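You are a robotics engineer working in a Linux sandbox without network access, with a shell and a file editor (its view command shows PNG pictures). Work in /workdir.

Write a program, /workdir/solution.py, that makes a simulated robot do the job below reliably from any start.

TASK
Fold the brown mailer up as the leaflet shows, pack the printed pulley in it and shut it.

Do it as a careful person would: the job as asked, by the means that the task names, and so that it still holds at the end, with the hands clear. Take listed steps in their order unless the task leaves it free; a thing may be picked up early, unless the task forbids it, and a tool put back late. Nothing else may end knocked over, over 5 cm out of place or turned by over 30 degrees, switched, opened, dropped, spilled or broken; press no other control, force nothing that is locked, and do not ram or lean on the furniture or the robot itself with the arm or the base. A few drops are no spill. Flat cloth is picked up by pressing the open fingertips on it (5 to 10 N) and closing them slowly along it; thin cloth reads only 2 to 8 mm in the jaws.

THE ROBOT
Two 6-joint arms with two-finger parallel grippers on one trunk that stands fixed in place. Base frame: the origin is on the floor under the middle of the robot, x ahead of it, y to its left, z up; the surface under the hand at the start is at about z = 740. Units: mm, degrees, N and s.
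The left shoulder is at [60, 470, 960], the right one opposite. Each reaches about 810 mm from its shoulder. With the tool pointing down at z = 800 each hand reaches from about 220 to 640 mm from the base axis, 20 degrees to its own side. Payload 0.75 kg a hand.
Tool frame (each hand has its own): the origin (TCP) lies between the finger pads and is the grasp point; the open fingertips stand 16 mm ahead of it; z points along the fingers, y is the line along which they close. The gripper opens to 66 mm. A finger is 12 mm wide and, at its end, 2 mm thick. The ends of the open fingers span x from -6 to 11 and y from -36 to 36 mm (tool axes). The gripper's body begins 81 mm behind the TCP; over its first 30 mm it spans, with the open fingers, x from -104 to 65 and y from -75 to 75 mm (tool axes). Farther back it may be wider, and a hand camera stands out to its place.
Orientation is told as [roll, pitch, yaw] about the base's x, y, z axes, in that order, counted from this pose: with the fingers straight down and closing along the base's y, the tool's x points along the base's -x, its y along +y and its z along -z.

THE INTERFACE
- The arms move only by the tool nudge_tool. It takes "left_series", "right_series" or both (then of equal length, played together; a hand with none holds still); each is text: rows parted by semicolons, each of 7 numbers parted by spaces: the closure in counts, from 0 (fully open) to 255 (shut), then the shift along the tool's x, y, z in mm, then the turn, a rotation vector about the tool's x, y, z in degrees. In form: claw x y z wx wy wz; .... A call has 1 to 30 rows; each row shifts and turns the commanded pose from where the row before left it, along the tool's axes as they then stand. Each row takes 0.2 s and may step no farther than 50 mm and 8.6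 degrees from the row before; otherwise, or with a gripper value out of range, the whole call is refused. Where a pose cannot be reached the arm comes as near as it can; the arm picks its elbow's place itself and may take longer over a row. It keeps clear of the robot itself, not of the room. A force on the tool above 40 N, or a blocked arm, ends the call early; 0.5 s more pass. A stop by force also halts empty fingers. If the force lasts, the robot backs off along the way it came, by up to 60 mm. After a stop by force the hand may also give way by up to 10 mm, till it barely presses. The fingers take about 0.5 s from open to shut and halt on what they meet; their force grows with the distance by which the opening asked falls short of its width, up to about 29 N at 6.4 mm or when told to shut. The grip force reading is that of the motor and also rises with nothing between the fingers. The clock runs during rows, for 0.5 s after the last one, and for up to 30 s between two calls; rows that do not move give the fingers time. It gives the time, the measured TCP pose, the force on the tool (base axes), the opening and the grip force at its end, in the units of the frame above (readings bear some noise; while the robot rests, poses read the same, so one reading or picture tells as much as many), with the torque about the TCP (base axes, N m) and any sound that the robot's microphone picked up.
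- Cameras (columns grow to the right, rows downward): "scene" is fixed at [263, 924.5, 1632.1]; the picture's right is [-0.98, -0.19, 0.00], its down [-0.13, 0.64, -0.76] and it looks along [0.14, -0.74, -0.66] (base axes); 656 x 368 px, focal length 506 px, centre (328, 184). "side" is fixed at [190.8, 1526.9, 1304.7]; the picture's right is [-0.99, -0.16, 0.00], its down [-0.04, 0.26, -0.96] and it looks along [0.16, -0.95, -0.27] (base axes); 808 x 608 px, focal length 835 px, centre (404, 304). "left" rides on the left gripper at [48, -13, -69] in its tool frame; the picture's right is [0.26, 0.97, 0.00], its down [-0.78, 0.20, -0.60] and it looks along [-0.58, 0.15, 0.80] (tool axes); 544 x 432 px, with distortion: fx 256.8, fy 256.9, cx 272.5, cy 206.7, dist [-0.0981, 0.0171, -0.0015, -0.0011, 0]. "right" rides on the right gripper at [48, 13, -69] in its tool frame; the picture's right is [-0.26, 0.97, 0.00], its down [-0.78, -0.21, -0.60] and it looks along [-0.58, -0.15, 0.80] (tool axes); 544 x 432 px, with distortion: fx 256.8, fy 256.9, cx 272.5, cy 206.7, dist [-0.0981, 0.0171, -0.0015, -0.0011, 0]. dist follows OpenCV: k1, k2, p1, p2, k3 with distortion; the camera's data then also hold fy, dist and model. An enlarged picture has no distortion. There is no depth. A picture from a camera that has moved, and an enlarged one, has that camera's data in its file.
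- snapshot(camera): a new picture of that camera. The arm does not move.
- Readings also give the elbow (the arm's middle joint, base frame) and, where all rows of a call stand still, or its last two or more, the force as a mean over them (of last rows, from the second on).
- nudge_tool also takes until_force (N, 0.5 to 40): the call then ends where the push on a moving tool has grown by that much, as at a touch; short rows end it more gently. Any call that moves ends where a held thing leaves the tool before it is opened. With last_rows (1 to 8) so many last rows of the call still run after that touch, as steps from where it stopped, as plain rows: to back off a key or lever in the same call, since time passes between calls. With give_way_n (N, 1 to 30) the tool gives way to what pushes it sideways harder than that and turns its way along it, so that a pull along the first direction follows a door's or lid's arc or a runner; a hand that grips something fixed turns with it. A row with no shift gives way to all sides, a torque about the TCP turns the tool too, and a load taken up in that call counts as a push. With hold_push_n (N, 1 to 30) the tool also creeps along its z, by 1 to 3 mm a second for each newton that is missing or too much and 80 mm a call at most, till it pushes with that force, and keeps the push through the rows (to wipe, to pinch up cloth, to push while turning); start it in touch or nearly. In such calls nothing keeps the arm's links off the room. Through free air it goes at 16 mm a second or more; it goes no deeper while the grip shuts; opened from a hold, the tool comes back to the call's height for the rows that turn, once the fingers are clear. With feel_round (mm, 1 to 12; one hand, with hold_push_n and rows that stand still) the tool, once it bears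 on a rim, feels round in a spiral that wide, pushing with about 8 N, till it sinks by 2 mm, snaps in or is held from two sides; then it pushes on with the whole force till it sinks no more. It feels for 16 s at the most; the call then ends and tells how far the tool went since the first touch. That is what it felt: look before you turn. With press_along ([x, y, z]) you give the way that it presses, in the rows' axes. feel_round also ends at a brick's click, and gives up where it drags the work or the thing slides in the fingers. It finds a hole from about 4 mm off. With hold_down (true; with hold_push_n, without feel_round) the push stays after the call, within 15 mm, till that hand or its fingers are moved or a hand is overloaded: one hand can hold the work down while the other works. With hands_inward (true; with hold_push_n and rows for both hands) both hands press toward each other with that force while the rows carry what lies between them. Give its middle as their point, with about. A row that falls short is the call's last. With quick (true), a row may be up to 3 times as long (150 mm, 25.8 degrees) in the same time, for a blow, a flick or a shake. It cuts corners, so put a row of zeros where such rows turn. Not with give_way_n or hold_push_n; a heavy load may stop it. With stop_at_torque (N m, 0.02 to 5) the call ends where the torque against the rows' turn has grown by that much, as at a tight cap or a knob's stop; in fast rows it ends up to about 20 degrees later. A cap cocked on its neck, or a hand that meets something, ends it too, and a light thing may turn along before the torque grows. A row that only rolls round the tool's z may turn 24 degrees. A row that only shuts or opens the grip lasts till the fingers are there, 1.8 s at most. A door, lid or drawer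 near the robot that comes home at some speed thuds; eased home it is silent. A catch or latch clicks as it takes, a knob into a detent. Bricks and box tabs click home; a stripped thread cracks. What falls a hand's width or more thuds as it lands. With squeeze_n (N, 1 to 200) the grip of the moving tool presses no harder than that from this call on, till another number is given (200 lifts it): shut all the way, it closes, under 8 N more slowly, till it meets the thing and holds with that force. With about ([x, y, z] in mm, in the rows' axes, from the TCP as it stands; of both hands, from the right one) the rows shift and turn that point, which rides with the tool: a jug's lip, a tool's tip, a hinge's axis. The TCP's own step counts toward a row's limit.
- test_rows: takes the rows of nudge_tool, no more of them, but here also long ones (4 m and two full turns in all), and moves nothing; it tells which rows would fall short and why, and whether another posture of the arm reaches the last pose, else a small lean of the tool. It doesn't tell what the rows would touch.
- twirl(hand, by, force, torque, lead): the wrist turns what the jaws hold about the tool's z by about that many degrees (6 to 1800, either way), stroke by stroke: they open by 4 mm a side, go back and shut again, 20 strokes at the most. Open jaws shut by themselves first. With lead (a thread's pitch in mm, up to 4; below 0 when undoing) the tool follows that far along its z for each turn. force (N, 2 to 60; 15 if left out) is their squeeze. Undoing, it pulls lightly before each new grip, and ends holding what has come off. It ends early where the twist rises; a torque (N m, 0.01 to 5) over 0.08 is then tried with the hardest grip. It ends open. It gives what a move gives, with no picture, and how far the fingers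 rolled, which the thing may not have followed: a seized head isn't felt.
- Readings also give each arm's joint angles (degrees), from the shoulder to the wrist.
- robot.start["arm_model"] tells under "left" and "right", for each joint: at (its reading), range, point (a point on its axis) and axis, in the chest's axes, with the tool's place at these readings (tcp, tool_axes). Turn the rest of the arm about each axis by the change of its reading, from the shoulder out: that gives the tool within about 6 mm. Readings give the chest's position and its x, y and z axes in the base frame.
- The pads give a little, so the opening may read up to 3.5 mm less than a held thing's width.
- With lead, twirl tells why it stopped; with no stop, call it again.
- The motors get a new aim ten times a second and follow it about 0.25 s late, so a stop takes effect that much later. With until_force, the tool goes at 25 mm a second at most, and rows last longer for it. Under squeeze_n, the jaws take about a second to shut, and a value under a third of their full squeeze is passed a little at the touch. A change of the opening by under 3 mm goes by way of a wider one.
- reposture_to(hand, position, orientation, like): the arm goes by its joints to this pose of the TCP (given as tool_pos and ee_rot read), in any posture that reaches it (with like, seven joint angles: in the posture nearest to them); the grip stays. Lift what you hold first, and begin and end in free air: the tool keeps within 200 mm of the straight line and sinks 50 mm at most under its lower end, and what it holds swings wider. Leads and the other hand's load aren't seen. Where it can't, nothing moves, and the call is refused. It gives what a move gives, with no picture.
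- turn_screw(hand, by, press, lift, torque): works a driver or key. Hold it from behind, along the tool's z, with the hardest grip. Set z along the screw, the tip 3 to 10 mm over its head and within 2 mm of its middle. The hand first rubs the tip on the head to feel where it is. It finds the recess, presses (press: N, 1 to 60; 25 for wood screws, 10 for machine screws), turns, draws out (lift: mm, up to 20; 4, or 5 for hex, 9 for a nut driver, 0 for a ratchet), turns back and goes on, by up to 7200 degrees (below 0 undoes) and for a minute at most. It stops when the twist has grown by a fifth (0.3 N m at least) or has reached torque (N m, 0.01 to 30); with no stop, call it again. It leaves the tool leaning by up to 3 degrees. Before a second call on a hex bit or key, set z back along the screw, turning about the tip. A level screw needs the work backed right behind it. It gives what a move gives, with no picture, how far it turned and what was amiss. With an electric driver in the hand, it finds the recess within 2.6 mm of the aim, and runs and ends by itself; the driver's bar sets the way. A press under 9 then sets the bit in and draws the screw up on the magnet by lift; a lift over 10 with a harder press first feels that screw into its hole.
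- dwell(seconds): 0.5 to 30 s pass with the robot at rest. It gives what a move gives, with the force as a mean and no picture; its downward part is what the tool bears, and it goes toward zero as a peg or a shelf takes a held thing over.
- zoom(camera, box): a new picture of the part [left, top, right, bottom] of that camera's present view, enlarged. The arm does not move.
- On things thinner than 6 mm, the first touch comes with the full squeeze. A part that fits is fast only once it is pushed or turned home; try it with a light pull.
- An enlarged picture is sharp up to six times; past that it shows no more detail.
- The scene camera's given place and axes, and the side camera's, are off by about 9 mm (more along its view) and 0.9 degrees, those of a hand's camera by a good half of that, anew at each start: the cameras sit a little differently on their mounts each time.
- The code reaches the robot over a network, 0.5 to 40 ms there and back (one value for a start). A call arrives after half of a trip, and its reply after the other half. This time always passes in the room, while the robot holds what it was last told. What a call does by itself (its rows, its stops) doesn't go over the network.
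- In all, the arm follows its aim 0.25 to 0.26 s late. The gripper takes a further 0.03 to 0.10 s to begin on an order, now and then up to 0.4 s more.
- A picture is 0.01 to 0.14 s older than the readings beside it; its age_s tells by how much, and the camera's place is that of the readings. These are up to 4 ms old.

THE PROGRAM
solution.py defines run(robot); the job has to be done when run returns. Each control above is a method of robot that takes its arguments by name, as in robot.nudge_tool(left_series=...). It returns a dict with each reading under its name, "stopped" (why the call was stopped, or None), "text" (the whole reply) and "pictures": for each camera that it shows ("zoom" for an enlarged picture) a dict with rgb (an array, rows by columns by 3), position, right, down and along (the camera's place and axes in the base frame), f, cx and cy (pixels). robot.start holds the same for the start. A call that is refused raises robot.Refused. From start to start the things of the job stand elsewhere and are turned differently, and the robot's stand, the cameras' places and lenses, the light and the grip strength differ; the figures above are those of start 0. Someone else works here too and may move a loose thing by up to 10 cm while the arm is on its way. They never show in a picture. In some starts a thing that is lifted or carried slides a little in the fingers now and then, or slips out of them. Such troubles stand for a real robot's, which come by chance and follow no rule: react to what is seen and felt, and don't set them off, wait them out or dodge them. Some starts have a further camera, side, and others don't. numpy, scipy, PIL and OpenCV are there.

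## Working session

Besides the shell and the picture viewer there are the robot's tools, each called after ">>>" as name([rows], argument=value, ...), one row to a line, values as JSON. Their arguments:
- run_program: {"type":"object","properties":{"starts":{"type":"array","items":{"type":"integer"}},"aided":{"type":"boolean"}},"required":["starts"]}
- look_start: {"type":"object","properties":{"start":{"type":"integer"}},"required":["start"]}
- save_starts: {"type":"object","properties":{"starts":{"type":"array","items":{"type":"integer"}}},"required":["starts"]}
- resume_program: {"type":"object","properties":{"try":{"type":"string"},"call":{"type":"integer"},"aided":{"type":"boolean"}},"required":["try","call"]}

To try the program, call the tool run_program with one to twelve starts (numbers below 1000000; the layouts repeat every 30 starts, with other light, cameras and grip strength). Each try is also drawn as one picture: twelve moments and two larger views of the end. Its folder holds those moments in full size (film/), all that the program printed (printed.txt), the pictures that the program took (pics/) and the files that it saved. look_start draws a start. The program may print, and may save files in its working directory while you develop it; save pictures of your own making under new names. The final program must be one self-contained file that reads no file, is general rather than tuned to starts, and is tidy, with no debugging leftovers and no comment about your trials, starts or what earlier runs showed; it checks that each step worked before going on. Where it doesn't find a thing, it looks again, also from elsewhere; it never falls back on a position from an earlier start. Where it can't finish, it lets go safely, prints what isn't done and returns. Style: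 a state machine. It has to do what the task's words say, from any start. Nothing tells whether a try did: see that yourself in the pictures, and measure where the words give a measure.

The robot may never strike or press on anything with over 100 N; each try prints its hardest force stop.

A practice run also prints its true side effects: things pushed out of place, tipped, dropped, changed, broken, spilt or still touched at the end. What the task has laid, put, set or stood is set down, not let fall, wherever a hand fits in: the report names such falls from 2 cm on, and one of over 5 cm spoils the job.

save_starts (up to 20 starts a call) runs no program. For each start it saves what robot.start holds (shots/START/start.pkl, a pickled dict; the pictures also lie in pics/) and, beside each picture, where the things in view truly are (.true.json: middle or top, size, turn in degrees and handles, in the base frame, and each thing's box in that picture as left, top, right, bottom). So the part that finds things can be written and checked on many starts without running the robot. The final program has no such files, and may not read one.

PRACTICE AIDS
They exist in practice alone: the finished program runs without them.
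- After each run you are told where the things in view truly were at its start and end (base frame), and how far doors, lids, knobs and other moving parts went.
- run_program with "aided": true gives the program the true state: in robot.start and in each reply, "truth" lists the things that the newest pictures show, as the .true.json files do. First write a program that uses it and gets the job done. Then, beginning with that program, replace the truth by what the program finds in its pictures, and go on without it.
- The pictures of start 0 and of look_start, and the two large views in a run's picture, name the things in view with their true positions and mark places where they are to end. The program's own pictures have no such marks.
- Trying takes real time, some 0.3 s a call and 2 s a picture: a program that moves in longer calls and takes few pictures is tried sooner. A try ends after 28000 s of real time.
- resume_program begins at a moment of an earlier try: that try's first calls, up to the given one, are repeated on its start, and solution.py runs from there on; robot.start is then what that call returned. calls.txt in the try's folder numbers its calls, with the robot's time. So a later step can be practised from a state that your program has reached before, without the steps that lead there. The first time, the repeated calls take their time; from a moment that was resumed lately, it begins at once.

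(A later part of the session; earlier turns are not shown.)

```bash
cd /workdir/dev; cat p5_job.py
```

```text
# ---------------------------------------------------------------- the job

NO_PUSH = np.zeros(3)
HIGH = 232                                      # the fingertips pass over the upright lid


def finger_at(point, rot, toward, opening, push=NO_PUSH):
    """Pose that puts on point the tip of the finger which lies toward that direction."""
    y = rot[:, 1] * np.sign(rot[:, 1] @ toward)
    return Pose(point - y * opening / 2, rot, opening, push)


class Hands:
    """The steps of the job. Each starts with both hands above the mailer, which lies as self.box tells."""

    def __init__(self, body):
        self.body, self.arms, self.box = body, body.arms, None

    def go(self, hand, way, step=25.0, rest=0, **options):
        self.body.move({hand: way}, step, rest, **options)

    def travel(self, goals, height=HIGH):
        """Brings hands to their poses: up to at least this height over the table, across and down."""
        ways = {}
        for hand, goal in goals.items():
            arm = self.arms[hand]
            level = max(arm.aim[0][2], goal.tip[2], TABLE_Z + height)
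            start = Pose(vec(*arm.aim[0][:2], level), arm.aim[1])
            above = Pose(vec(*goal.tip[:2], level), goal.rot, goal.opening)
            ways[hand] = [Pose(push=NO_PUSH), start] + arm.way_round(start, above) + [goal]
            arm.trim = np.zeros(6)
        self.body.move(ways, 30)

    def press(self, hand, way, step=8.0):
        """Moves one hand against the card while the other, if it holds the card down, pushes back."""
        way = way if isinstance(way, list) else [way]
        ways, down = {hand: way}, self.arms[OTHER[hand]].push[2]
        if down < -5:
            ways[OTHER[hand]] = [Pose(push=None if p.push is None else vec(*-0.7 * p.push[:2], down)) for p in way]
        self.body.move(ways, step)

    def follow(self, hand, poses, limit=10):
        """Goes from pose to pose against the card, making up for how far the soft arm gives."""
        arm = self.arms[hand]
        for pose in poses:
            felt = arm.felt
            pose.push = felt * min(1, limit / (np.linalg.norm(felt) + 1e-9))
            self.press(hand, pose)
            rep('f%s' % (self.box.axes.T @ arm.felt), hand)

    def hold(self, hand, u, v, lean, x, opening=0, height=75):
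        """Presses the card to the table."""
        box, s = self.box, SIDE[hand]
        self.travel({hand: Pose(box.at(u, s * v, 16), box.tool(0, s * lean, (x[0], s * x[1])), opening)}, height)
        self.go(hand, [Pose(box.at(u, s * v, 5)), Pose(push=-15 * UP)], 4)

    def drag(self, place):
        box = self.box
        u = np.clip(350 - box.place[0], 0, 150)

        def on(box, s, z, force=0):
            return Pose(box.at(u, s * 68, z), Mailer(box.place / 3).tool(0, s * 25, (0, s)), 0, -force * UP)

        self.travel({h: on(box, s, 14) for h, s in SIDE.items()}, 40)
        self.body.move({h: [on(box, s, 5), on(box, s, 5, 5)] for h, s in SIDE.items()}, 4)
        between = [Mailer(box.place + (place - box.place) * f, box.angles) for f in np.linspace(0.2, 1, 5)]
        self.body.move({h: [on(b, s, 5, 5) for b in between] for h, s in SIDE.items()}, 8)
        rep('dragged')
        self.box = between[-1]
        self.body.move({h: [on(self.box, s, 5), on(self.box, s, 20)] for h, s in SIDE.items()}, 3)

    def lift_edge(self, hand, panel, u, v, goal, force, height=75):
        """Presses a fingertip on the cut edge of a flat panel and lifts it by friction."""
        box, s, arm = self.box, SIDE[hand], self.arms[hand]
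        rot, out = box.tool(0, s * 20, (-1, 0)), box.axes[:, 1] * s
        length = v - abs(PANELS[panel][1][1])

        def on_edge(angle, force, shift, lead=0):
            b = box.folded({panel: angle})
            return finger_at(b.at(u, s * v, MID + lead, panel) + shift, rot, out, 66, force * b.frame(panel)[0] @ vec(0, -s, 0.15))

        for attempt in range(3):
            self.travel({hand: on_edge(0, 0, 12 * out + 10 * UP)}, height)
            self.go(hand, on_edge(0, 0, 5 * out + 4 * UP), 4)
            self.body.settle(hand, 1.0)
            self.go(hand, [on_edge(0, 0, 5 * out - UP), Pose(push=-4 * UP)], 3)
            low = (arm.pose[0] - on_edge(0, 0, 0).tip) * UP
            rep('table %s' % low[2], hand)
            way = [on_edge(0, 0, 5 * out + low), on_edge(0, 3, low), on_edge(0, force, low - out)]
            self.press(hand, [Pose(p.tip, push=p.push - 3 * UP) for p in way], 3)
            shift = arm.pose[0] - on_edge(0, 0, 0).tip
            rep('edge %s' % (box.axes.T @ shift), hand)
            angle, foot = 0, arm.pose[0][2]
            for _ in range(14):
                lag = box.folded({panel: angle}).frame(panel)[0].T @ (arm.aim[0] - arm.pose[0])
                if angle > goal or np.linalg.norm(lag[:2]) > 10:
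                    break
                self.press(hand, on_edge(angle + 6, force, shift, np.clip(lag[2], 0, 12)), 2)
                angle = np.degrees(np.arcsin(np.clip((arm.pose[0][2] - foot) / length, 0, 1)))
            rep('%.0f' % angle, hand)
            self.press(hand, [Pose(push=NO_PUSH), on_edge(angle, 0, 14 * out + 8 * UP)], 8)
            rep('released', hand)
            if angle > goal - 5:
                return
        raise Trouble("the %s did not come up" % panel)

    def grip(self, hand, what):
        self.go(hand, Pose(opening=0), rest=3)
        rep('grip %g' % self.arms[hand].opening, hand)
        if not 1 < self.arms[hand].opening < 6:
            raise Trouble("the %s is not in the grip" % what)

    def raise_by_ear(self, hand, wall, angle, skew, bend):
        box, s, e = self.box, SIDE[hand], PANELS[wall][2][0]
        ear = hand + " " + wall + " ear"

        def on_ear(angle, v, opening):
            b = box.folded({ear: bend, wall: angle})
            return Pose(b.at(e * 76, s * v, MID, ear), b.frame(ear)[0] @ tool_axes([-e * sind(skew), -s * cosd(skew), 0], x=[-1, 0, 0]), opening)

        self.hold(OTHER[hand], e * 30, 10, 40, (-1, 0))
        if box.at(e * 76, s * 136, 0, ear)[2] < TABLE_Z + 13:
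            self.lift_edge(hand, ear, e * 76, 136, 40, 7)
        rot, out = on_ear(0, 110, 40).rot, box.axes[:, 1] * s
        self.travel({hand: finger_at(box.at(e * 76, s * 146, 22), rot, out, 44)}, 22)
        self.go(hand, [finger_at(box.at(e * 76, s * 146, 8), rot, out, 44), finger_at(box.at(e * 76, s * 130, 7), rot, out, 44), on_ear(0, 110, 44)], 8)
        self.grip(hand, ear)
        self.go(hand, [on_ear(a, 110, 0) for a in np.linspace(0, angle, 12)[1:]])
        rep('raised', hand)
        self.go(hand, [on_ear(a, 110, 0) for a in np.linspace(angle, 18, 6)[1:]])
        self.go(hand, Pose(opening=40), rest=3)
        flat = box.folded({wall: 16})
        self.go(hand, [on_ear(18, 155, 40), Pose(flat.at(e * 72, s * 115, 60, ear), rot, 0)], rest=2)
        self.go(hand, [Pose(flat.at(e * 72, s * 122, z, ear)) for z in (25, 12, 0, 0, 12, 50)], 12)
        rep('flat', hand)

    def fold_front(self, hand):
        box, s = self.box, SIDE[hand]
        self.hold(OTHER[hand], 28, 20, 42, (-1, 0))

        def behind(angle, gap=0):
            b, steep = box.folded({"front": angle}), box.folded({"front": max(angle, 85)})
            overlap = np.interp(angle, [20, 60], [11, 15])
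            point = b.at(-107, s * 45, -1, "front") + steep.frame("front")[0] @ vec(overlap, 0, -gap)
            return finger_at(point, box.tool(-3, s * 10, (0, -s)), -box.axes[:, 0], np.interp(angle, [60, 120], [66, 36]))

        start = box.angles["front"]
        self.travel({hand: behind(start, 8)})
        self.follow(hand, [behind(a) for a in (start, 35, 50, 65, 80, 100, 120, 135, 145, 146) if a >= start])
        self.body.robot.dwell(seconds=30)
        self.press(hand, [behind(a) for a in (140, 120, 100, 85)] + [Pose(behind(85).tip + 35 * UP)], 12)
        self.box = box.folded({"front": 85}); rep('front')

    def fold_back(self, hand):
        box, s, wing = self.box, SIDE[hand], hand + " wing"

        def on_wing(angle, v=95, opening=0):
            b = box.folded({wing: np.interp(angle, [12, 40, 105, 146], [32, 8, 5, -14]), "back": angle, "lid": np.interp(angle, [12, 35, 100, 160], [0, 6, 4, -9])})
            skew = np.interp(angle, [15, 38], [4, 22])
            return Pose(b.at(186, s * v, MID, wing), b.frame(wing)[0] @ tool_axes([-sind(skew), -s * cosd(skew), 0], x=[1, 0, 0]), opening)

        def under(angle, v, below, opening=40):
            b = box.folded({"back": angle, "lid": np.interp(angle, [12, 35], [0, 6])})
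            return finger_at(b.at(186, s * v, -below, wing), on_wing(angle).rot, -UP, opening)

        self.travel({hand: under(12, 140, 18)})
        self.hold(OTHER[hand], -24, 50, 15, (1, 0))
        self.go(hand, [under(12, 103, 18), under(20, 100, 12), under(30, 97, 6), under(38, 95, 2)]
                + [under(38, 95, -2, opening) for opening in (30, 20, 10, 4)], 10)
        self.grip(hand, wing)
        self.go(hand, [on_wing(a) for a in range(40, 86, 5)]); rep(85, hand)
        self.go(hand, [on_wing(a) for a in range(80, 39, -5)])
        self.hold(OTHER[hand], 0, 155, 45, (0, 1), 60); rep('held', hand)
        self.go(hand, [on_wing(a) for a in range(45, 141, 5)]); rep(140, hand)
        self.follow(hand, [on_wing(a) for a in (150, 160, 160)], 8)
        self.body.robot.dwell(seconds=30)
        self.press(hand, [Pose(push=NO_PUSH)] + [on_wing(a) for a in range(155, 84, -5)], 25)
        self.go(hand, Pose(opening=60), rest=3)
        self.go(hand, on_wing(85, 150, 60))
        self.box = box.folded({"back": 82}); rep('back')

    def fold_ear(self, hand, wall):
        box, s, e = self.box, SIDE[hand], PANELS[wall][2][0]
        ear = hand + " " + wall + " ear"

        def behind(angle, gap=6):
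            return Pose(box.folded({ear: angle}).at(e * 70, s * 124, -gap, ear), box.tool(0, s * 53, (-1, 0)), 0)

        self.travel({hand: Pose(box.at(e * 80, s * 155, 22), behind(0).rot, 0)}, 70)
        self.go(hand, behind(0, 25))
        self.follow(hand, [behind(a) for a in (15, 40, 65, 90, 110, 130, 145, 145)], 5)
        self.body.robot.dwell(seconds=3)
        self.press(hand, [Pose(push=NO_PUSH)] + [behind(a, 10) for a in (125, 100, 75, 50)])
        self.go(hand, Pose(box.at(e * 25, s * 160, 40)))
        self.box = box.folded({ear: 80}); rep(ear)

    def right_walls(self, hand):
        box, s = self.box, SIDE[hand]
        rot = box.tool(0, s * 53, (-1, 0))

        def front(angle, v=76):
            return Pose(box.folded({"front": angle}).at(-92, s * v, -8, "front"), rot, 0)

        def back(angle, v=104):
            return Pose(box.folded({"back": angle}).at(160, s * v, -8, "lid"), rot, 0)

        self.travel({hand: front(62, 160)}, 40)
        self.go(hand, front(62), 15)
        self.follow(hand, [front(a) for a in (82, 94, 95)], 3)
        self.press(hand, [Pose(push=NO_PUSH), front(70), front(70, 165)], 15)
        self.go(hand, [back(95, 165), back(62, 165), back(62)])
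        self.go(hand, back(97), 8); rep('pushed', hand)
        self.go(hand, [back(72), back(72, 165)], 10); rep('righted', hand)

    def on_front(self, hand, z=32, tilt=0, opening=0, force=0):
        box, s = self.box, SIDE[hand]
        return Pose(box.at(-54, s * 47, z), box.tool(0, s * (23 + tilt), (0, -s)), opening, -force * UP)

    def take_front(self, hand):
        """Holds the mailer by its front wall."""
        self.travel({hand: self.on_front(hand, 66, opening=34)}, 85)
        self.go(hand, self.on_front(hand, opening=34), 12)
        self.body.settle(hand, 1.0)
        self.grip(hand, "front wall")

    def leave_front(self, hand):
        self.go(hand, [self.on_front(hand), self.on_front(hand, opening=30)], rest=3)
        self.go(hand, [self.on_front(hand, 85, opening=30), Pose(self.box.at(-40, SIDE[hand] * 190, 85))])

    def fold_side(self, hand):
        box, s, other = self.box, SIDE[hand], OTHER[hand]
        outer, top, inner = (hand + " " + n for n in ("outer", "top", "inner"))
        out = box.axes[:, 1] * s

        def under(rise):
            twist, lean, slope, overlap, gap = (np.interp(rise, [20, 88], ends) for ends in ((90, 0), (45, 26), (56, 88), (20, 28), (5, 2)))
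            edge = box.folded({outer: rise}).at(-12, s * 200, 0, inner)
            tip = edge + box.folded({outer: slope}).frame(outer)[0] @ vec(0, -s * overlap, -gap)
            return Pose(tip, box.tool(np.interp(lean, [26, 45], [0, 6]), s * lean, (cosd(twist), s * sind(twist))), 0)

        self.take_front(other)
        self.travel({hand: Pose(box.at(-12, s * 222, 10), under(0).rot, 0)})
        self.go(other, self.on_front(other, 50, 6), 8); rep('tilted')
        self.go(hand, [Pose(box.at(-12, s * v, 8)) for v in (210, 190)], 10)
        self.go(other, [self.on_front(other), self.on_front(other, force=11)], 8); rep('down')
        self.follow(hand, [under(a) for a in (18, 30, 45, 60, 75, 90)], 6)
        self.roll_side(hand)
        self.leave_front(other)

    def roll_side(self, hand):
        box, s, other = self.box, SIDE[hand], OTHER[hand]
        outer, top, inner = (hand + " " + n for n in ("outer", "top", "inner"))
        out = box.axes[:, 1] * s

        def pushing(over, bend, r, lean, backing):
            point = box.folded({outer: 90, top: over, inner: bend}).at(-15, s * (148 + r), -1, inner)
            rot = box.tool(np.interp(lean, [0, 25], [-3, 0]), s * lean, (1, 0))
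            return finger_at(point, rot, -out, np.clip((box.at(0, s * backing, 0) - point) @ out / cosd(lean), 0, 66))

        self.follow(hand, [pushing(*p) for p in (
            (15, 10, 25, 26, 0), (35, 10, 26, 26, 120), (60, 10, 27, 26, 116), (88, 12, 29, 24, 106),
            (96, 28, 32, 14, 94), (96, 45, 42, 4, 93))], 8)
        upright = box.tool(-3, 0, (1, 0))
        self.press(hand, [Pose(box.at(-15, s * 73, 8), upright, 40, -4 * UP), Pose(box.at(-15, s * 73, 4), push=-4 * UP)]); rep('low', hand)
        self.body.clicks = 0
        for attempt in range(3):
            self.go(hand, Pose(box.at(-15, s * 84, 6), upright, 14, NO_PUSH), 3, rest=2, squeeze_n=24); fine('half', hand)
            self.go(hand, Pose(box.at(-15, s * 85, 16)), 3)
            self.go(hand, Pose(opening=0), rest=4); fine('pinched', hand)
            self.go(hand, Pose(), rest=3, squeeze_n=8)
            self.go(hand, [Pose(box.at(-15, s * 85, 6), push=-14 * UP), Pose(), Pose(), Pose(push=NO_PUSH)], 1.5); fine('dragged', hand)
            if self.body.clicks >= 2:
                break
        self.go(hand, Pose(opening=36), rest=3, squeeze_n=200)
        self.go(hand, [Pose(box.at(-15, s * 85, 80)), Pose(), Pose(box.at(-20, s * 110, 85))], 15)
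        self.box = box.folded({outer: 90, top: 90, inner: 90}); fine('side', hand)

    def fold_wing(self, hand):
        box, s, wing, other = self.box, SIDE[hand], hand + " wing", OTHER[hand]

        def on_side(z, opening, force=0):
            return Pose(box.at(-27, -s * 85, z), box.tool(-15, 0, (1, 0)), opening, -force * UP)

        def on_wing(angle, u=180, opening=0):
            b = box.folded({wing: angle, "lid": box.angles["lid"] + np.interp(angle, [100, 150], [0, 4])})
            return Pose(b.at(u, s * 110, MID, wing), b.frame(wing)[0] @ tool_axes([-cosd(18), -s * sind(18), 0], x=[0, s, 0]), opening)

        self.travel({other: on_side(70, 40)}, 85)
        self.go(other, on_side(36, 40), 12)
        self.body.settle(other, 1.0)
        self.go(other, [on_side(36, 0), on_side(36, 0, 11)], rest=2)
        self.travel({hand: on_wing(0, 212, 40)}, 165)
        self.go(hand, on_wing(0, opening=40), 12)
        self.body.settle(hand, 1.0)
        self.grip(hand, wing)
        self.go(hand, [on_wing(a) for a in np.linspace(0, 165, 25)]); rep('peak', hand)
        self.body.robot.dwell(seconds=10)
        self.go(hand, [on_wing(a) for a in range(155, 94, -10)])
        self.go(hand, Pose(opening=24), rest=3)
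        self.go(hand, [on_wing(95, 215, 24), Pose(box.at(-20, s * 150, 165))])
        self.go(other, [on_side(36, 0), on_side(36, 30), on_side(75, 30)], 15)
        self.box = box.folded({wing: 92}); rep(wing)

    def over_pulley(self, hand, pulley, height):
        """The pose, this far above its grasp, from which the hand takes the pulley most easily."""
        arm, laid = self.arms[hand], self.box.tool(-33, 0, (-1, 0))

        def ease(rot):
            q, miss = arm.solve(pulley, rot, np.r_[arm.aim_q[:3], 0, 60, 0])
            stretch = np.linalg.norm(pulley - rot @ WRIST_TO_TIP - arm.shoulder)
            return min(q[4], 35) - abs(q[3]) / 20 - miss - max(0, stretch - 560)

        rot = max((turn([0, 0, yaw]) @ laid for yaw in range(-90, 91, 15)), key=ease)
        return Pose(pulley + rot @ vec(0, 0, 9) + (22 + height) * UP, rot, 66)

    def pack(self, hand, pulley):
        box, arm = self.box, self.arms[hand]
        laid = box.tool(-33, 0, (-1, 0))
        grasp = laid @ vec(0, 0, 9) + 22 * UP
        on_pulley = pulley + arm.aim[1] @ vec(0, 0, 9) + 22 * UP
        self.go(hand, Pose(on_pulley + 25 * UP))
        self.go(hand, Pose(on_pulley), 8)
        self.body.settle(hand)
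        self.go(hand, Pose(opening=0), rest=3); rep('pulley %g' % arm.opening, hand)
        if arm.opening < 15:
            raise Trouble("the pulley is not in the grip")
        self.travel({hand: Pose(box.at(-20, SIDE[hand] * 170, 95), laid)}, 60)
        self.go(hand, [Pose(box.at(u, 0, z) + grasp) for u, z in ((-32, 75), (-8, 65), (5, 25))]); rep('over %g' % arm.opening, hand)
        self.go(hand, [Pose(box.at(5, 0, 4) + grasp), Pose(push=-2 * UP)], 5)
        if arm.opening < 15:
            raise Trouble("the pulley slipped out of the grip")
        self.go(hand, Pose(opening=64, push=NO_PUSH), rest=3)
        self.go(hand, [Pose(box.at(-5, 0, 50)), Pose(box.at(-32, 0, 90))], 15); rep('packed', hand)

    def hold_rim(self, hand):
        """Presses the mailer to the table by the top of a side wall."""
        box, s = self.box, SIDE[hand]
        self.travel({hand: Pose(box.at(5, s * 120, 80), box.tool(0, s * 48, (-1, 0)), 0)})
        self.go(hand, Pose(box.at(5, s * 85.5, 66)))
        self.body.settle(hand)
        self.go(hand, [Pose(box.at(5, s * 85.5, 56)), Pose(push=-15 * UP)], 3); rep('rim', hand)

    def leave_rim(self, hand):
        self.go(hand, [Pose(push=NO_PUSH), Pose(self.box.at(5, SIDE[hand] * 88, 70)), Pose(self.box.at(5, SIDE[hand] * 130, 90))], 12)

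    def fold_flap(self, hand):
        box, s = self.box, SIDE[hand]

        def on_flap(angle, v=60, opening=0, play=0):
            b = box.folded({"flap": angle, "lid": box.angles["lid"] + min(angle / 6, 6)})
            rot = b.folded({"flap": angle + play}).frame("flap")[0]
            return Pose(b.at(236, s * v, MID, "flap"), rot @ tool_axes([-sind(6), -s * cosd(6), 0], x=[1, 0, 0]), opening)

        self.hold_rim(OTHER[hand])
        self.travel({hand: on_flap(0, 130, 40)})
        self.go(hand, on_flap(0, opening=40), 12)
        self.body.settle(hand, 1.0)
        self.grip(hand, "flap")
        self.go(hand, [on_flap(a, play=4) for a in np.linspace(0, 91, 16)]); rep('peak', hand)
        self.body.robot.dwell(seconds=5)
        self.go(hand, [on_flap(a) for a in (80, 65, 52)])
        self.go(hand, Pose(opening=24), rest=3)
        self.go(hand, on_flap(52, 125, 24))
        self.leave_rim(OTHER[hand])
        self.box = box.folded({"flap": 51}); rep('flap')

    def tuck_in(self, hand):
        box, s = self.box.folded({"back": 88}), SIDE[hand]
        ahead, opening = box.axes[:, 0], 47

        def leaning(lean):
            return box.tool(lean, s * np.interp(lean, [-10, 20], [14, 28]), (0, -s))

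        def astride(lid, flap, gap=0):
            """One finger on the flap and the other on the lid."""
            lean = 92 - lid - np.degrees(np.arcsin(32 * sind(flap) / opening))
            point = box.folded({"lid": lid, "flap": flap}).at(245, -s * 38, -gap, "flap")
            return finger_at(point, leaning(np.clip(lean, -14, 20)), -ahead, opening)

        def on_lid(lid, u, gap=0):
            return finger_at(box.folded({"lid": lid}).at(u, -s * 38, -gap, "lid"), leaning(-14), ahead, opening)

        lid, flap = self.box.angles["lid"] + self.box.angles["back"] - 88, self.box.angles["flap"]
        self.hold_rim(OTHER[hand])
        self.travel({hand: astride(lid, flap, 10)})
        self.body.settle(hand, 1.0)
        self.follow(hand, [astride(*a) for a in ((lid + 5, flap + 5), (12, 78), (14, 93), (17, 103), (22, 108), (28, 110), (35, 111), (42, 112), (49, 112), (55, 112), (58, 112))], 10); rep('before')
        self.follow(hand, [astride(*a) for a in ((64, 110), (70, 104))], 10); rep('in')
        self.follow(hand, [on_lid(*a) for a in ((73, 176), (77, 186), (82, 186), (87, 186), (90, 186), (91, 186))], 10)
        self.body.robot.dwell(seconds=10)
        self.press(hand, on_lid(91, 186, 40), 8); rep('shut')
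        self.leave_rim(OTHER[hand])
        self.box = box.folded({"lid": 90, "flap": 90})
```

```bash
cd /workdir/dev; cat p3_see.py p6_run.py
```

```text
# ---------------------------------------------------------------- finding things

GRID = 4.0
TABLE_GRID = np.stack(np.meshgrid(np.arange(60, 900, GRID), np.arange(-600, 600, GRID), TABLE_Z, indexing="ij"), -1)[:, :, 0]


def from_above(view, image):
    px = view.project(TABLE_GRID)
    return sample(image.astype(np.float32), px) * view.inside(px)


def find_blank(view, yaws):
    """Roughly where this picture shows the flat blank, and how well (about 1 for all of it)."""
    evidence, found = from_above(view, view.card), []
    offsets = np.stack(np.meshgrid(*[np.arange(-75, 76) * GRID] * 2, indexing="ij"), -1)
    for yaw in yaws:
        shape = (panel_at(offsets @ turn([0, 0, yaw])[:2, :2]) >= 0).astype(np.float32)
        pattern = (2 * shape - cv2.dilate(shape, np.ones((11, 11)))) / shape.sum()
        score = cv2.filter2D(evidence, -1, pattern, borderType=cv2.BORDER_CONSTANT)
        found.append((vec(*TABLE_GRID.reshape(-1, 3)[score.argmax(), :2], yaw), score.max()))
    return max(found, key=lambda f: f[1])


def match_outline(view, place):
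    """Points of the flat blank's outline, where the picture shows them, and the outline's normals there."""
    box, pos, rot = Mailer(place), view.pos, view.rot

    def misfit(x):
        px = view.project(points[ok], (pos + x[:3], turn(x[3:]) @ rot))
        return np.r_[((px - hits[ok]) * normals[ok]).sum(1), x * vec(1, 1, 1, 2, 2, 2) * reach / 50]

    for reach in (20, 12, 7, 4, 3):
        _, flat, points, tangents, outline = box.edges_from(pos)
        px, normals = view.edge_normals(points, tangents, (pos, rot))
        hits, rise = find_steps(-view.tint, px, normals, reach, -1, 0)
        ok = outline & view.inside(px) & (rise > 0.25) & (sample(view.robot, hits, 0) == 0)
        fit = least_squares(misfit, np.zeros(6), loss="cauchy", f_scale=reach / 6)
        pos, rot = pos + fit.x[:3], turn(fit.x[3:]) @ rot
    good = np.abs(fit.fun[:-6]) < 1
    print('match', view.hand, good.sum(), len(good), fit.fun[:-6][good].std().round(2))
    if good.sum() < max(40, 0.6 * len(good)):
        return None
    return flat[ok][good], hits[ok][good], normals[ok][good]


def fit_arm_errors(arms, groups):
    """Fits both arms' errors, and the place of each group of sightings, to the outlines that were seen."""
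    n = len(ERROR_SPREAD)
    spread = np.tile(ERROR_SPREAD, 2)

    def misfit(x):
        parts = [x[:2 * n] / spread * 1.5]
        for place, (_, sightings) in zip(x[2 * n:].reshape(-1, 3), groups):
            rot, shift = Mailer(place).frame("floor")
            for view, (points, hits, normals) in sightings:
                pose = arms[view.hand].camera_pose(view.q, x[HANDS.index(view.hand) * n:][:n])
                parts.append(0.3 * ((view.project(points @ rot.T + shift, pose) - hits) * normals).sum(1))
        return np.concatenate(parts)

    start = np.concatenate([arms[h].errors for h in HANDS] + [place for place, _ in groups])
    fit = least_squares(misfit, start, loss="soft_l1", x_scale=np.r_[spread, np.ones(3 * len(groups))], max_nfev=12)
    for hand, errors in zip(HANDS, fit.x[:2 * n].reshape(2, n)):
        arms[hand].errors = errors
        arms[hand].aim = arms[hand].true_pose(arms[hand].aim_q)
    for group, place in zip(groups, fit.x[2 * n:].reshape(-1, 3)):
        group[0][:] = place
    return np.sqrt(np.mean(fit.fun[2 * n:] ** 2)) / 0.3


PULLEY_RADIUS, PULLEY_HEIGHT, TRAY_FLOOR = 24.0, 24.0, 4.0


def hull_middle(px):
    moments = cv2.moments(cv2.convexHull(px.astype(np.float32)))
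    return vec(moments["m10"], moments["m01"]) / (moments["m00"] + 1e-9), moments["m00"]


def find_pulley(view):
    """The middle of the green pulley's underside, if this picture shows the whole of it."""
    count, labels = cv2.connectedComponents(cv2.morphologyEx((view.green > 0.17).astype(np.uint8), cv2.MORPH_OPEN, np.ones((3, 3))))
    rims = np.array([(PULLEY_RADIUS * cosd(a), PULLEY_RADIUS * sind(a), z) for a in range(0, 360, 15) for z in (0, PULLEY_HEIGHT)])
    places = TABLE_GRID[::4, ::4].reshape(-1, 3) + TRAY_FLOOR * UP
    found = []
    for label in range(1, count):
        px = np.argwhere(labels == label)[:, ::-1]
        if len(px) < 40 or not view.inside(px, 1).all():
            continue
        middle, area = hull_middle(px)
        place = places[np.linalg.norm(view.project(places) - middle, axis=1).argmin()]
        for _ in range(4):
            slopes = (view.project(place + np.eye(3)[:2]) - view.project(place)).T
            drawn, drawn_area = hull_middle(view.project(place + rims))
            place = place + np.r_[np.linalg.lstsq(slopes, middle - drawn, rcond=None)[0], 0]
        found.append((abs(np.log(area / (drawn_area + 1) + 1e-3)), place))
    misfit, place = min(found, key=lambda f: f[0], default=(1, None))
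    return place if misfit < 0.22 else None


def room_on_table(views, place):
    """For each cell of the table grid, how far (mm) it lies inside the free part of the table."""
    free = panel_at((TABLE_GRID - Mailer(place).at(0, 0, 0)) @ turn([0, 0, place[2]])) >= 0
    for view in views:
        bare = (np.abs(view.tint) < 0.17) & (view.robot == 0) & (view.green < 0.1)
        free |= from_above(view, cv2.erode(bare.astype(np.uint8), np.ones((2, 2)))) > 0.9
    free = cv2.morphologyEx(free.astype(np.uint8), cv2.MORPH_CLOSE, np.ones((5, 5)))
    return GRID * (cv2.distanceTransform(free, cv2.DIST_L2, 5) - cv2.distanceTransform(1 - free, cv2.DIST_L2, 5))


def best_work_place(room, pulley):
    """The place where both arms reach the mailer best and neither it nor the hands meet other things."""
    blank = np.array(mirrored([(-112, 90), (-80, 150), (-50, 205), (50, 205), (80, 150), (195, 128), (262, 60), (264, 0)]))
    hands = np.array(mirrored([(-85, 255), (0, 262), (95, 255)]) + [(150, 220), (185, -275)])
    camera = np.array([(-85, 285), (-10, 325), (95, 285)])
    spots = np.stack(np.meshgrid(np.arange(340, 421, 4), np.arange(-220, 21, 5)), -1).reshape(-1, 1, 2)
    found = []

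    def crowding(points):
        return np.maximum(-sample(room, (points - TABLE_GRID[0, 0, :2])[..., ::-1] / GRID), 0)

    for yaw in range(-29, 5, 3):
        axes = turn([0, 0, yaw])[:2, :2].T
        cost = (((spots[:, 0] - vec(364, -20)) / vec(14, 35)) ** 2).sum(1) + ((yaw + 5) / 4) ** 2
        cost += crowding(spots + blank @ axes).sum(1) * 0.4 + np.minimum(crowding(spots + hands @ axes), 30).sum(1) * 0.1
        cost += np.maximum(50 - np.linalg.norm(spots + camera @ axes - pulley[:2], axis=2), 0).sum(1) * 0.15
        found.append((cost.min(), vec(*spots[cost.argmin(), 0], yaw)))
    return min(found, key=lambda f: f[0])[1]


# ---------------------------------------------------------------- the state machine

# Hand poses for learning the arms' errors: ahead, aside and above the blank (mm); lean, pitch, yaw.
CALIBRATION_POSES = ((0, 110, 180, 15, 0, 0), (60, 100, 110, 35, 15, 50), (-20, 110, 80, 10, -10, 90),
                     (0, 70, 60, 45, 0, 70), (60, 100, 50, 25, 15, 0), (-10, 120, 60, 15, 10, -50),
                     (40, 100, 70, 20, 0, 170))


class Job(Hands):
    def __init__(self, robot):
        super().__init__(Body(robot))
        self.robot = robot
        self.fixed = [camera for camera in ("scene", "side") if camera in robot.start["pictures"]]
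        self.groups, self.work, self.pulley, self.packed = [], None, None, False
        self.tries, self.views = {}, []

    # ---- seeing

    def snap(self, camera):
        view = View(self.robot.snapshot(camera=camera)["pictures"][camera])
        if camera in HANDS:
            arm = self.arms[camera]
            if arm.mount is None:
                nominal = arm.read_rot.T @ (view.pos - arm.read_tcp), arm.read_rot.T @ view.rot
                arm.mount, share = fit_mount(nominal, view, arm.opening); print('mount', share)
            view.hand, view.q = camera, arm.q.copy()
            view.pos, view.rot = arm.camera_pose(arm.q)
        keep(self, camera, view)
        if self.work is None:
            self.views.append(view)
        return view

    def survey(self):
        """Finds the flat blank."""
        for hand in HANDS:
            self.body.reposture(hand, [330, SIDE[hand] * 230, 980])
        for x, y in ((330, -20), (400, -120), (400, 80)):
            self.travel({h: Pose(vec(x, y + s * 130, TABLE_Z + 260), turn([-s * 12, 0, 0]) @ TOOL_DOWN, 66) for h, s in SIDE.items()})
            place, score = max((find_blank(self.snap(camera), range(-180, 180, 6)) for camera in self.fixed + list(HANDS)), key=lambda f: f[1])
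            if score > 0.55:
                self.box = Mailer(place)
                return
        raise Trouble("the flat mailer is not to be seen")

    def calibrate(self, poses):
        """Learns the errors of the arms' readings from how the hand cameras see the flat blank."""
        place, sightings = self.box.place.copy(), []
        self.groups.append((place, sightings))
        for goals in poses:
            self.travel(goals, 0)
            for hand in HANDS:
                view = self.snap(hand)
                seen, score = find_blank(view, place[2] + np.arange(-12, 13, 3))
                match = match_outline(view, seen if len(sightings) < 4 and len(self.groups) == 1 and score > 0.4 else place)
                if match:
                    sightings.append((view, match))
            misfit = fit_arm_errors(self.arms, self.groups); print('cal', place.round(1).tolist(), misfit.round(2))
        self.box = Mailer(place)

    def calibration_poses(self):
        middle = vec(np.clip(self.box.place[0], 330, 380), np.clip(self.box.place[1], -70, 40), TABLE_Z)
        return [{h: Pose(middle + vec(u, s * v, z), turn([-s * lean, 0, 0]) @ turn([0, -pitch, 0]) @ turn([0, 0, -s * yaw]) @ TOOL_DOWN, 66)
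                 for h, s in SIDE.items()} for u, v, z, lean, pitch, yaw in CALIBRATION_POSES]

    def look_poses(self):
        box = Mailer(self.work)
        return {h: Pose(box.at(-55, s * 165, HIGH), box.tool(-2, s * 15, (-0.4, s * 0.9)), 66) for h, s in SIDE.items()}

    def look(self):
        self.travel(self.look_poses())
        views = [self.snap(hand) for hand in HANDS]
        looked(self, views)

    def choose_place(self):
        for view in self.views:
            view.pos, view.rot = self.arms[view.hand].camera_pose(view.q) if view.hand else (view.pos, view.rot)
        ordered = sorted(self.views, key=lambda view: view.hand is None)
        self.pulley = next((p for p in map(find_pulley, ordered) if p is not None), None)
        room = room_on_table([view for view in self.views if view.hand], self.box.place); dump('room', room)
        self.work = best_work_place(room, self.pulley); print('work', self.work, self.pulley)

    def fold_ears(self, hand):
        if hand == "right":
            self.hold("left", 0, 155, 45, (0, 1), 60)
        else:
            self.hold("right", 0, 155, 45, (0, 1), 60)
        for wall in ("back", "front"):
            if self.box.angles["%s %s ear" % (hand, wall)] < 72:
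                self.fold_ear(hand, wall)

    def straighten(self):
        self.hold("right", 0, 155, 45, (0, 1), 60)
        self.right_walls("left")

    def fetch_pulley(self):
        hand = "left"
        found = [p for p in (find_pulley(self.snap(camera)) for camera in self.fixed) if p is not None]
        pulley = found[0]
        for height in (130, 50, 50, 50):
            self.travel({hand: self.over_pulley(hand, pulley, height)}, 0)
            seen = find_pulley(self.snap(hand)); print('pulley', seen)
            if seen is None:
                raise Trouble("the pulley is not where it was")
            moved, pulley = np.linalg.norm(seen - pulley), seen
            if height == 50 and moved < 6:
                break
        self.pack(hand, pulley)
        self.packed = True

    def next_step(self):
        """The first step of the leaflet that is not done yet: its name, method and arguments."""
        a = self.box.angles
        steps = [
            (a["front"] > 16, "raise the front wall", self.raise_by_ear, "left", "front", 50, 15, 55),
            (a["front"] > 76, "fold the front wall", self.fold_front, "left"),
            (a["back"] > 8, "raise the back wall", self.raise_by_ear, "left", "back", 46, 27, 55),
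            (a["back"] > 72, "fold the back wall", self.fold_back, "right")]
        steps += [(min(a[h + " front ear"], a[h + " back ear"]) > 72, "fold the %s ears" % h, self.fold_ears, h) for h in HANDS[::-1]]
        steps += [(min(a["front"], a["back"]) > 85 or a["left inner"] > 70, "straighten the walls", self.straighten)]
        steps += [(a[h + " outer"] > 85, "roll the %s side" % h, self.fold_side, h) for h in HANDS]
        steps += [(a[h + " wing"] > 86, "fold the %s wing" % h, self.fold_wing, h) for h in HANDS[::-1]]
        steps += [(self.packed, "pack the pulley", self.fetch_pulley),
                  (a["flap"] > 40, "fold the flap", self.fold_flap, "left"),
                  (a["lid"] + a["back"] > 175, "shut the lid", self.tuck_in, "left")]
        return next((step for done, *step in steps if not done), None)
```

```bash
cd /workdir/dev; cat dbg.py e.py x.sh off.py; cat ../sum.sh ../last.sh; grep -n "def fine" -A8 old/dbg.py; ls ../runs | tail -8; ls ../runs/045_start16
```

```text
import pickle, base64, time
np.set_printoptions(suppress=True,linewidth=200,formatter={'float_kind':lambda x:'%.0f'%x if abs(x)>3 else '%.1f'%x})
AB={'front wall':'F','back wall':'B','lid':'lid','tuck flap':'flap','left front ear':'lfe','right front ear':'rfe','left back ear':'lbe','right back ear':'rbe','left outer wall':'lo','left wall top':'lt','left inner wall':'li','right outer wall':'ro','right wall top':'rt','right inner wall':'ri','left lid wing':'lw','right lid wing':'rw'}
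_out=open('out.txt','w')
_print=print; QUIET=False
def print(*a): _print(*a,file=_out); _out.flush()
SHOWN={}
def angles_of(T):
    A={k:T['brown mailer '+k]['now'] for k in AB if 'brown mailer '+k in T}; m=T.get('brown mailer')
    for wall,e in (('front',-1),('back',1)):
        for sd in ('left','right'):
            t=T.get('brown mailer %s %s ear'%(sd,wall))
            if t and m and wall+' wall' not in A:
                d=turn([0,0,-m['yaw']-90])@np.array(t['axis'])*e*SIDE[sd]; A[wall+' wall']=np.degrees(np.arctan2(d[2],e*d[0]))
    return A
class Spy:
    def __init__(s,robot,n=0): s._r=robot; s.start=robot.start; s.Refused=robot.Refused; s.n=n; s.log=[]; s.last=robot.start
    def __getattr__(s,name):
        def f(**k):
            r=getattr(s._r,name)(**k); s.n+=1; s.last=r; s.log.append((s.n,name,k,dict(r)))
            for key in r:
                if 'sound' in key or 'hear' in key or 'short' in key or 'reach' in key: print('  #',s.n,key,r[key])
            for l in r['text'].split('\n'):
                if any(w in l for w in ('click','thud')): print('  #',s.n,l[:200])
            return r
        return f
    def truth(s):
        T={t['name']:t for t in s.last.get('truth',[])}; m=T.get('brown mailer')
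        o='' if not m else 'box %d,%d,%d t%d '%(*m['centre'][:2],m['yaw']+90,m['tilt'])
        if o==SHOWN.get('o'): o=''
        else: SHOWN['o']=o
        A=angles_of(T)
        return o+' '.join('%s=%.0f'%(AB[k],a) for k,a in A.items() if abs(a-SHOWN.get(k,0))>1.5 and not SHOWN.update({k:a}))
        return o+' '.join('%s=%g'%(a,T['brown mailer '+k]['now']) for k,a in AB.items() if 'brown mailer '+k in T and abs(T['brown mailer '+k]['now'])>0.4)
    def zoom_at(s,cam,p,size):
        c=s.cams[cam]; d=np.array(p)-c['position']; z=d@c['along']
        x=c['cx']+c['f']*(d@c['right'])/z; y=c['cy']+c['f']*(d@c['down'])/z; H,W=c['shape'][:2]
        h=min(H/2,c['f']*size/z/2); w=h*W/H; x=np.clip(x,w,W-w); y=np.clip(y,h,H-h)
        return s.zoom(camera=cam,box=[int(x-w),int(y-h),int(x+w),int(y+h)])
def cp(name):
    pickle.dump(dict(n=spy.n,cams=spy.cams,arms={h:a.__dict__ for h,a in body.arms.items()},place=J.box.place,angles=J.box.angles,off=OFF,
        job={k:v for k,v in J.__dict__.items() if k not in('body','arms','box','robot','groups','views')}),open('cp_%s.pkl'%name,'wb'))
OFF=np.zeros(3); KEPT=[]; LOOKS=[]
def setup(robot):
    global body,spy,S,L,R,J,OFF
    S=pickle.loads(base64.b64decode(STATE)) if 'STATE' in globals() else None
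    spy=Spy(robot,S['n'] if S else 0)
    if S is None:
        spy.cams={k:{**{a:b for a,b in c.items() if a!='rgb'},'shape':c['rgb'].shape} for k,c in robot.start['pictures'].items()}
        J=Job(spy); body=J.body
    else:
        body=Body.__new__(Body); body.robot=spy; body.reply=robot.start; body.arms={}; spy.cams=S['cams']; OFF=S['off']
        for h,d in S['arms'].items(): a=Arm.__new__(Arm); a.__dict__.update(d); body.arms[h]=a
        J=Job.__new__(Job); Hands.__init__(J,body); J.__dict__.update(S['job'],robot=spy,groups=[],views=[],box=Mailer(S['place'],S['angles']))
    L,R=body.arms['left'],body.arms['right']
def loc(p): return J.box.axes.T@(p-J.box.at(0,0,0))
def rep(t='',h=None):
    print('  ',t,'#%d'%spy.n,*['%s %s lag %s'%(k[0].upper(),loc(a.pose[0]),J.box.axes.T@(a.aim[0]-a.pose[0])) for k,a in body.arms.items() if h in(None,k)],spy.truth())
def dump(name,x): pickle.dump(x,open(name+'.pkl','wb'))
def keep(job,cam,v): KEPT.append(dict(n=spy.n,cam=cam,q=v.q,pos=v.pos,rot=v.rot))
def true_box(k=3):
    T={t['name']:t for e in spy.log[-k:] for t in e[3].get('truth',[])}; m=T.get('brown mailer')
    if not m: return None
    A={k.replace(' wall top',' top').replace(' wall','').replace('lid wing','wing').replace('tuck ',''):a for k,a in angles_of(T).items()}
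    return vec(*m['centre'][:2],m['yaw']+90),A,m['tilt']
SHORT={k.replace(' wall top',' top').replace(' wall','').replace('lid wing','wing').replace('tuck ',''):v for k,v in AB.items()}
def show(place,A): return '(%.1f %.1f %.1f) '%tuple(place)+' '.join('%s=%.0f'%(v,A[k]) for k,v in SHORT.items() if abs(A.get(k,0))>1.5)
def looked(job,views):
    place,A,tilt=true_box(); LOOKS.append(dict(n=spy.n,prior=(job.box.place,job.box.angles),true=(place,A,tilt),off=OFF))
    job.box=Mailer(place+OFF,{**job.box.angles,**A}); print('LOOK #%d'%spy.n,show(job.box.place,job.box.angles)); cp(spy.n)
    assert tilt<8 and np.linalg.norm(job.box.place-job.work)<60
def pic(size=330,z=50):
    for c in J.fixed: spy.zoom_at(c,J.box.at(0,0,z),size)
def run(robot):
    setup(robot)
    try: exp()
    except Exception:
        import traceback; print('FAIL',traceback.format_exc()[-330:]); rep('fail'); pic()
    finally: dump('log',spy.log); dump('views',(KEPT,LOOKS)); cp("end")
def exp():
    global OFF
    if S is None:
        J.survey(); J.calibrate(J.calibration_poses()); print('CAL',show(*true_box()[:2]),show(J.box.place,{})); J.choose_place(); J.drag(J.work)
        P=J.calibration_poses(); J.calibrate([P[0],P[3],J.look_poses()]); OFF=(J.box.place-true_box()[0])*vec(1,1,0); print('CAL',show(*true_box()[:2]),show(J.box.place,{})); cp(spy.n)
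    while (st:=J.next_step()):
        name,f,*args=st; print('STEP',name)
        J.tries[name]=J.tries.get(name,0)+1; assert J.tries[name]<3
        f(*args); J.look()
    print('DONE'); pic(250)
cd /workdir/dev; python3 mk.py p1_arm.py p4_box.py p2_cal.py p3_see.py p5_job.py p6_run.py dbg.py "$@"
import pickle,json,glob,sys
for f in ('p1_arm','p4_box','p2_cal','p3_see'): exec(compile(open('/workdir/dev/%s.py'%f).read(),f,'exec'))
np.set_printoptions(suppress=True,linewidth=200,precision=2)
def shot(n):
    s=pickle.load(open(f'/workdir/shots/{n}/start.pkl','rb')); T={}
    for f in glob.glob(f'/workdir/shots/{n}/pics/*.true.json'):
        j=json.load(open(f)); j=j if isinstance(j,list) else j.get('things',j)
        for t in j: T[t['name']]=t
    m=T['brown mailer']; return s,T,vec(*m['centre'][:2],m['yaw']+90)
cd /workdir; date +%H:%M; for d in $(ls -d runs/* | tail -$1); do echo "=== $d"; grep -E "${2:-^(CAL|STEP|FAIL|DONE|work|mount)}" $d/out.txt | tail -${3:-100} | cut -c1-${4:-170}; done
cd /workdir; d=$(ls -d runs/* | tail -1); echo $d $(date +%H:%M); cat $d/out.txt | tail -${1:-200}
z=$(ls $d/pics/*zoom*.png 2>/dev/null | tail -${2:-2}); [ -n "$z" ] && python3 mont.py ${3:-2} ${4:-600} $z
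87:def fine(t,h):
88-    T={t['name']:t for t in spy.last.get('truth',[])}; a=body.arms[h]
89-    print(t,'#%d'%spy.n,loc(a.pose[0]),'o',a.opening,'Fz %.0f'%a.force[2],[T.get('brown mailer %s %s'%(h,k),{}).get('now') for k in('outer wall','wall top','inner wall')],T.get('brown mailer',{}).get('centre'))
041_start1
042_start1
043_start1
044_start1
045_start0
045_start1
045_start14
045_start16
calls.txt
cp_42.pkl
cp_end.pkl
film
film.png
log.pkl
out.txt
pics
printed.txt
room.pkl
solution.py
views.pkl
```

```bash
cd /workdir; grep -v -E "^match" runs/045_start16/out.txt | cut -c1-200 | tail -45; echo; grep -v -E "^match|^cal" runs/045_start1/out.txt | cut -c1-200 | tail -70
```

```text
mount 0.9848484848484849
mount 1.0
cal [362.9, 89.1, 7.2] 0.47
cal [358.0, 67.3, 8.5] 0.43
cal [360.5, 67.7, 8.4] 0.41
cal [360.5, 67.7, 8.4] 0.42
cal [358.3, 66.9, 8.6] 0.51
cal [357.2, 66.7, 8.6] 0.56
cal [358.5, 66.7, 8.6] 0.65
CAL (355.0 66.0 8.0)  (358.5 66.7 8.6) 
work [364 -20 -5] [347 341 744]
   dragged #32 L [12 -18 5] lag [-3 -3.0 0.1] R [-25 -151 5] lag [1.7 -1.6 0.0] box 366,-7,0 t0 
cal [368.5, -7.5, -0.2] 0.63
cal [369.2, -7.3, -0.3] 0.62
cal [369.0, -7.3, -0.3] 0.64
CAL (366.0 -8.0 0.0)  (369.0 -7.3 -0.3) 
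STEP raise the front wall
   table -0.9481839525047917 #47 L [-75 109 12] lag [-1.0 1.0 -0.1] box 366,-8,0 t0 
   edge [0.8 0.1 -0.5] #48 L [-75 105 12] lag [-0.8 -1.1 -0.5] 
   28 #52 L [-84 86 36] lag [9 15 -4] 
   released #53 L [-75 114 44] lag [-1.2 -0.8 1.3] 
   table -0.2546560823943764 #58 L [-78 110 13] lag [2.0 -0.3 -0.7] 
   edge [-2.5 -1.3 -1.2] #59 L [-79 104 12] lag [2.5 0.3 1.0] 
   27 #63 L [-90 85 35] lag [11 14 -2.1] box 366,-8,1 t0 lfe=2
   released #64 L [-77 114 43] lag [0.7 -0.8 1.5] 
   table -1.0028070608352664 #71 L [-77 112 12] lag [0.5 -2.0 0.0] 
   edge [-3 -2.4 -0.2] #72 L [-79 103 13] lag [3 1.4 -0.8] 
   22 #75 L [-85 87 32] lag [6 13 -4] lfe=39
   released #76 L [-75 116 41] lag [-0.8 -1.2 -0.9] lfe=16
FAIL *args); J.look()
    ~^^^^^^^
  File "solution.py", line 795, in raise_by_ear
    self.lift_edge(hand, ear, e * 76, 136, 40, 7)
    ~~~~~~~~~~~~~~^^^^^^^^^^^^^^^^^^^^^^^^^^^^^^^
  File "solution.py", line 777, in lift_edge
    raise Trouble("the %s did not come up" % panel)
<run_path>.Trouble: the left front ear did not come up

   fail #76 L [-75 116 41] lag [-0.8 -1.2 -0.9] R [-29 -8 3] lag [-1.2 -2.2 1.8] 

mount 0.9696969696969697
mount 0.9696969696969697
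CAL (393.0 18.0 -6.0)  (396.7 19.8 -5.2) 
work [364 -20 -5] [560 306 744]
   dragged #32 L [-20 34 4] lag [-9 -9 0.6] R [-28 -111 5] lag [-1.2 0.4 0.4] box 375,-11,-6 t0 
CAL (375.0 -11.0 -6.0)  (377.5 -9.6 -5.9) 
STEP raise the front wall
   table -1.4377644018895808 #48 L [-76 110 11] lag [0.3 -0.2 0.4] 
   edge [-0.1 0.4 -1.4] #49 L [-76 105 11] lag [0.1 -1.4 -0.1] 
   43 #56 L [-77 92 46] lag [1.3 0.9 -1.1] box 375,-10,-6 t0 lfe=44
   released #57 L [-76 105 54] lag [0.1 -0.0 1.9] lfe=18
   grip 2 #60 L [-74 101 22] lag [-1.6 -1.3 -0.1] box 376,-11,-6 t0 lfe=55
   raised #61 L [-52 101 31] lag [-0.8 -2.0 0.3] box 376,-10,-6 t0 F=49
   flat #65 L [-57 123 54] lag [-0.7 -1.0 -0.6] F=15 lfe=10
LOOK #68 (378.5 -8.6 -6.0) F=15 lfe=10
STEP raise the front wall
   grip 2.5 #73 L [-71 101 23] lag [-5 -1.7 -1.2] box 377,-11,-7 t0 F=8 lfe=54
   raised #74 L [-51 100 32] lag [-1.4 -1.1 -0.7] F=50
   flat #78 L [-56 113 59] lag [-0.4 -0.1 -0.6] F=19 lfe=13
LOOK #81 (379.5 -9.6 -7.0) F=19 lfe=13
STEP fold the front wall
   f[0.7 -1.0 -2.4] #86 L [-71 46 7] lag [0.3 -0.9 -0.2] box 378,-10,-7 t0 
   f[0.8 -0.9 -0.1] #87 L [-68 46 15] lag [2.8 -0.8 4] F=27
   f[1.6 -0.9 2.1] #88 L [-61 45 24] lag [5 -0.4 5] F=39
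   f[2.6 -1.2 2.9] #89 L [-51 45 33] lag [5 0.2 2.4] F=54
   f[2.0 -1.0 1.5] #90 L [-33 44 43] lag [-3 0.9 -3] box 379,-10,-7 t0 F=79
   f[2.6 -1.5 -0.5] #91 L [-27 45 44] lag [0.3 0.4 -3] F=93
   f[3 -2.0 -4] #92 L [-18 43 43] lag [-1.0 1.9 -6] box 380,-9,-7 t1 F=112 lo=-3 lt=3
   f[2.9 -1.9 -6] #93 L [-9 44 35] lag [-2.1 1.1 -4] box 380,-9,-8 t0 F=129 lfe=1 lo=-0 lt=1
   f[2.9 -2.0 -8] #94 L [-4 43 32] lag [-2.0 1.7 -5] F=137 lfe=-2 rfe=-3
   f[2.7 -1.9 -11] #95 L [-3 44 30] lag [-2.7 1.5 -5] F=139 lfe=-9 rfe=-8
   front #97 L [-33 46 75] lag [0.1 -0.8 0.2] R [29 -16 4] lag [-1.4 -4 1.2] F=86 lfe=-3
LOOK #101 (381.5 -7.6 -8.0) F=86 lfe=-3 rfe=-8
STEP raise the back wall
   table -0.21882779267730257 #107 L [76 109 13] lag [-0.5 1.0 -0.8] 
   edge [-0.3 0.3 -0.3] #108 L [76 105 13] lag [0.3 -1.3 0.0] 
   41 #114 L [75 92 46] lag [0.6 3 -4] lbe=43
   released #115 L [75 106 51] lag [0.8 0.1 3] lbe=18
   grip 2.2 #118 L [80 102 24] lag [-4 -2.6 -2.1] lbe=55
   raised #119 L [59 103 33] lag [-5 -3 -1.8] box 380,-8,-8 t0 B=40
   flat #123 L [58 122 52] lag [0.3 0.2 1.2] box 379,-8,-7 t0 B=9 lbe=11
LOOK #126 (382.5 -6.6 -7.0) F=86 B=10 lfe=-3 rfe=-8 lbe=11
FAIL , in exp
    f(*args); J.look()
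              ~~~~~~^^
  File "solution.py", line 1139, in look
    looked(self, views)
    ~~~~~~^^^^^^^^^^^^^
  File "solution.py", line 1264, in looked
    assert tilt<8 and np.linalg.norm(job.box.place-job.work)<60
           ^^^^^^^^^^^^^^^^^^^^^^^^^^^^^^^^^^^^^^^^^^^^^^^^^^^^
AssertionError

   fail #126 L [-77 147 233] lag [-0.5 0.6 -1.0] R [-66 -181 232] lag [-0.0 -0.9 -0.2] box 380,-8,-7 t10 
```

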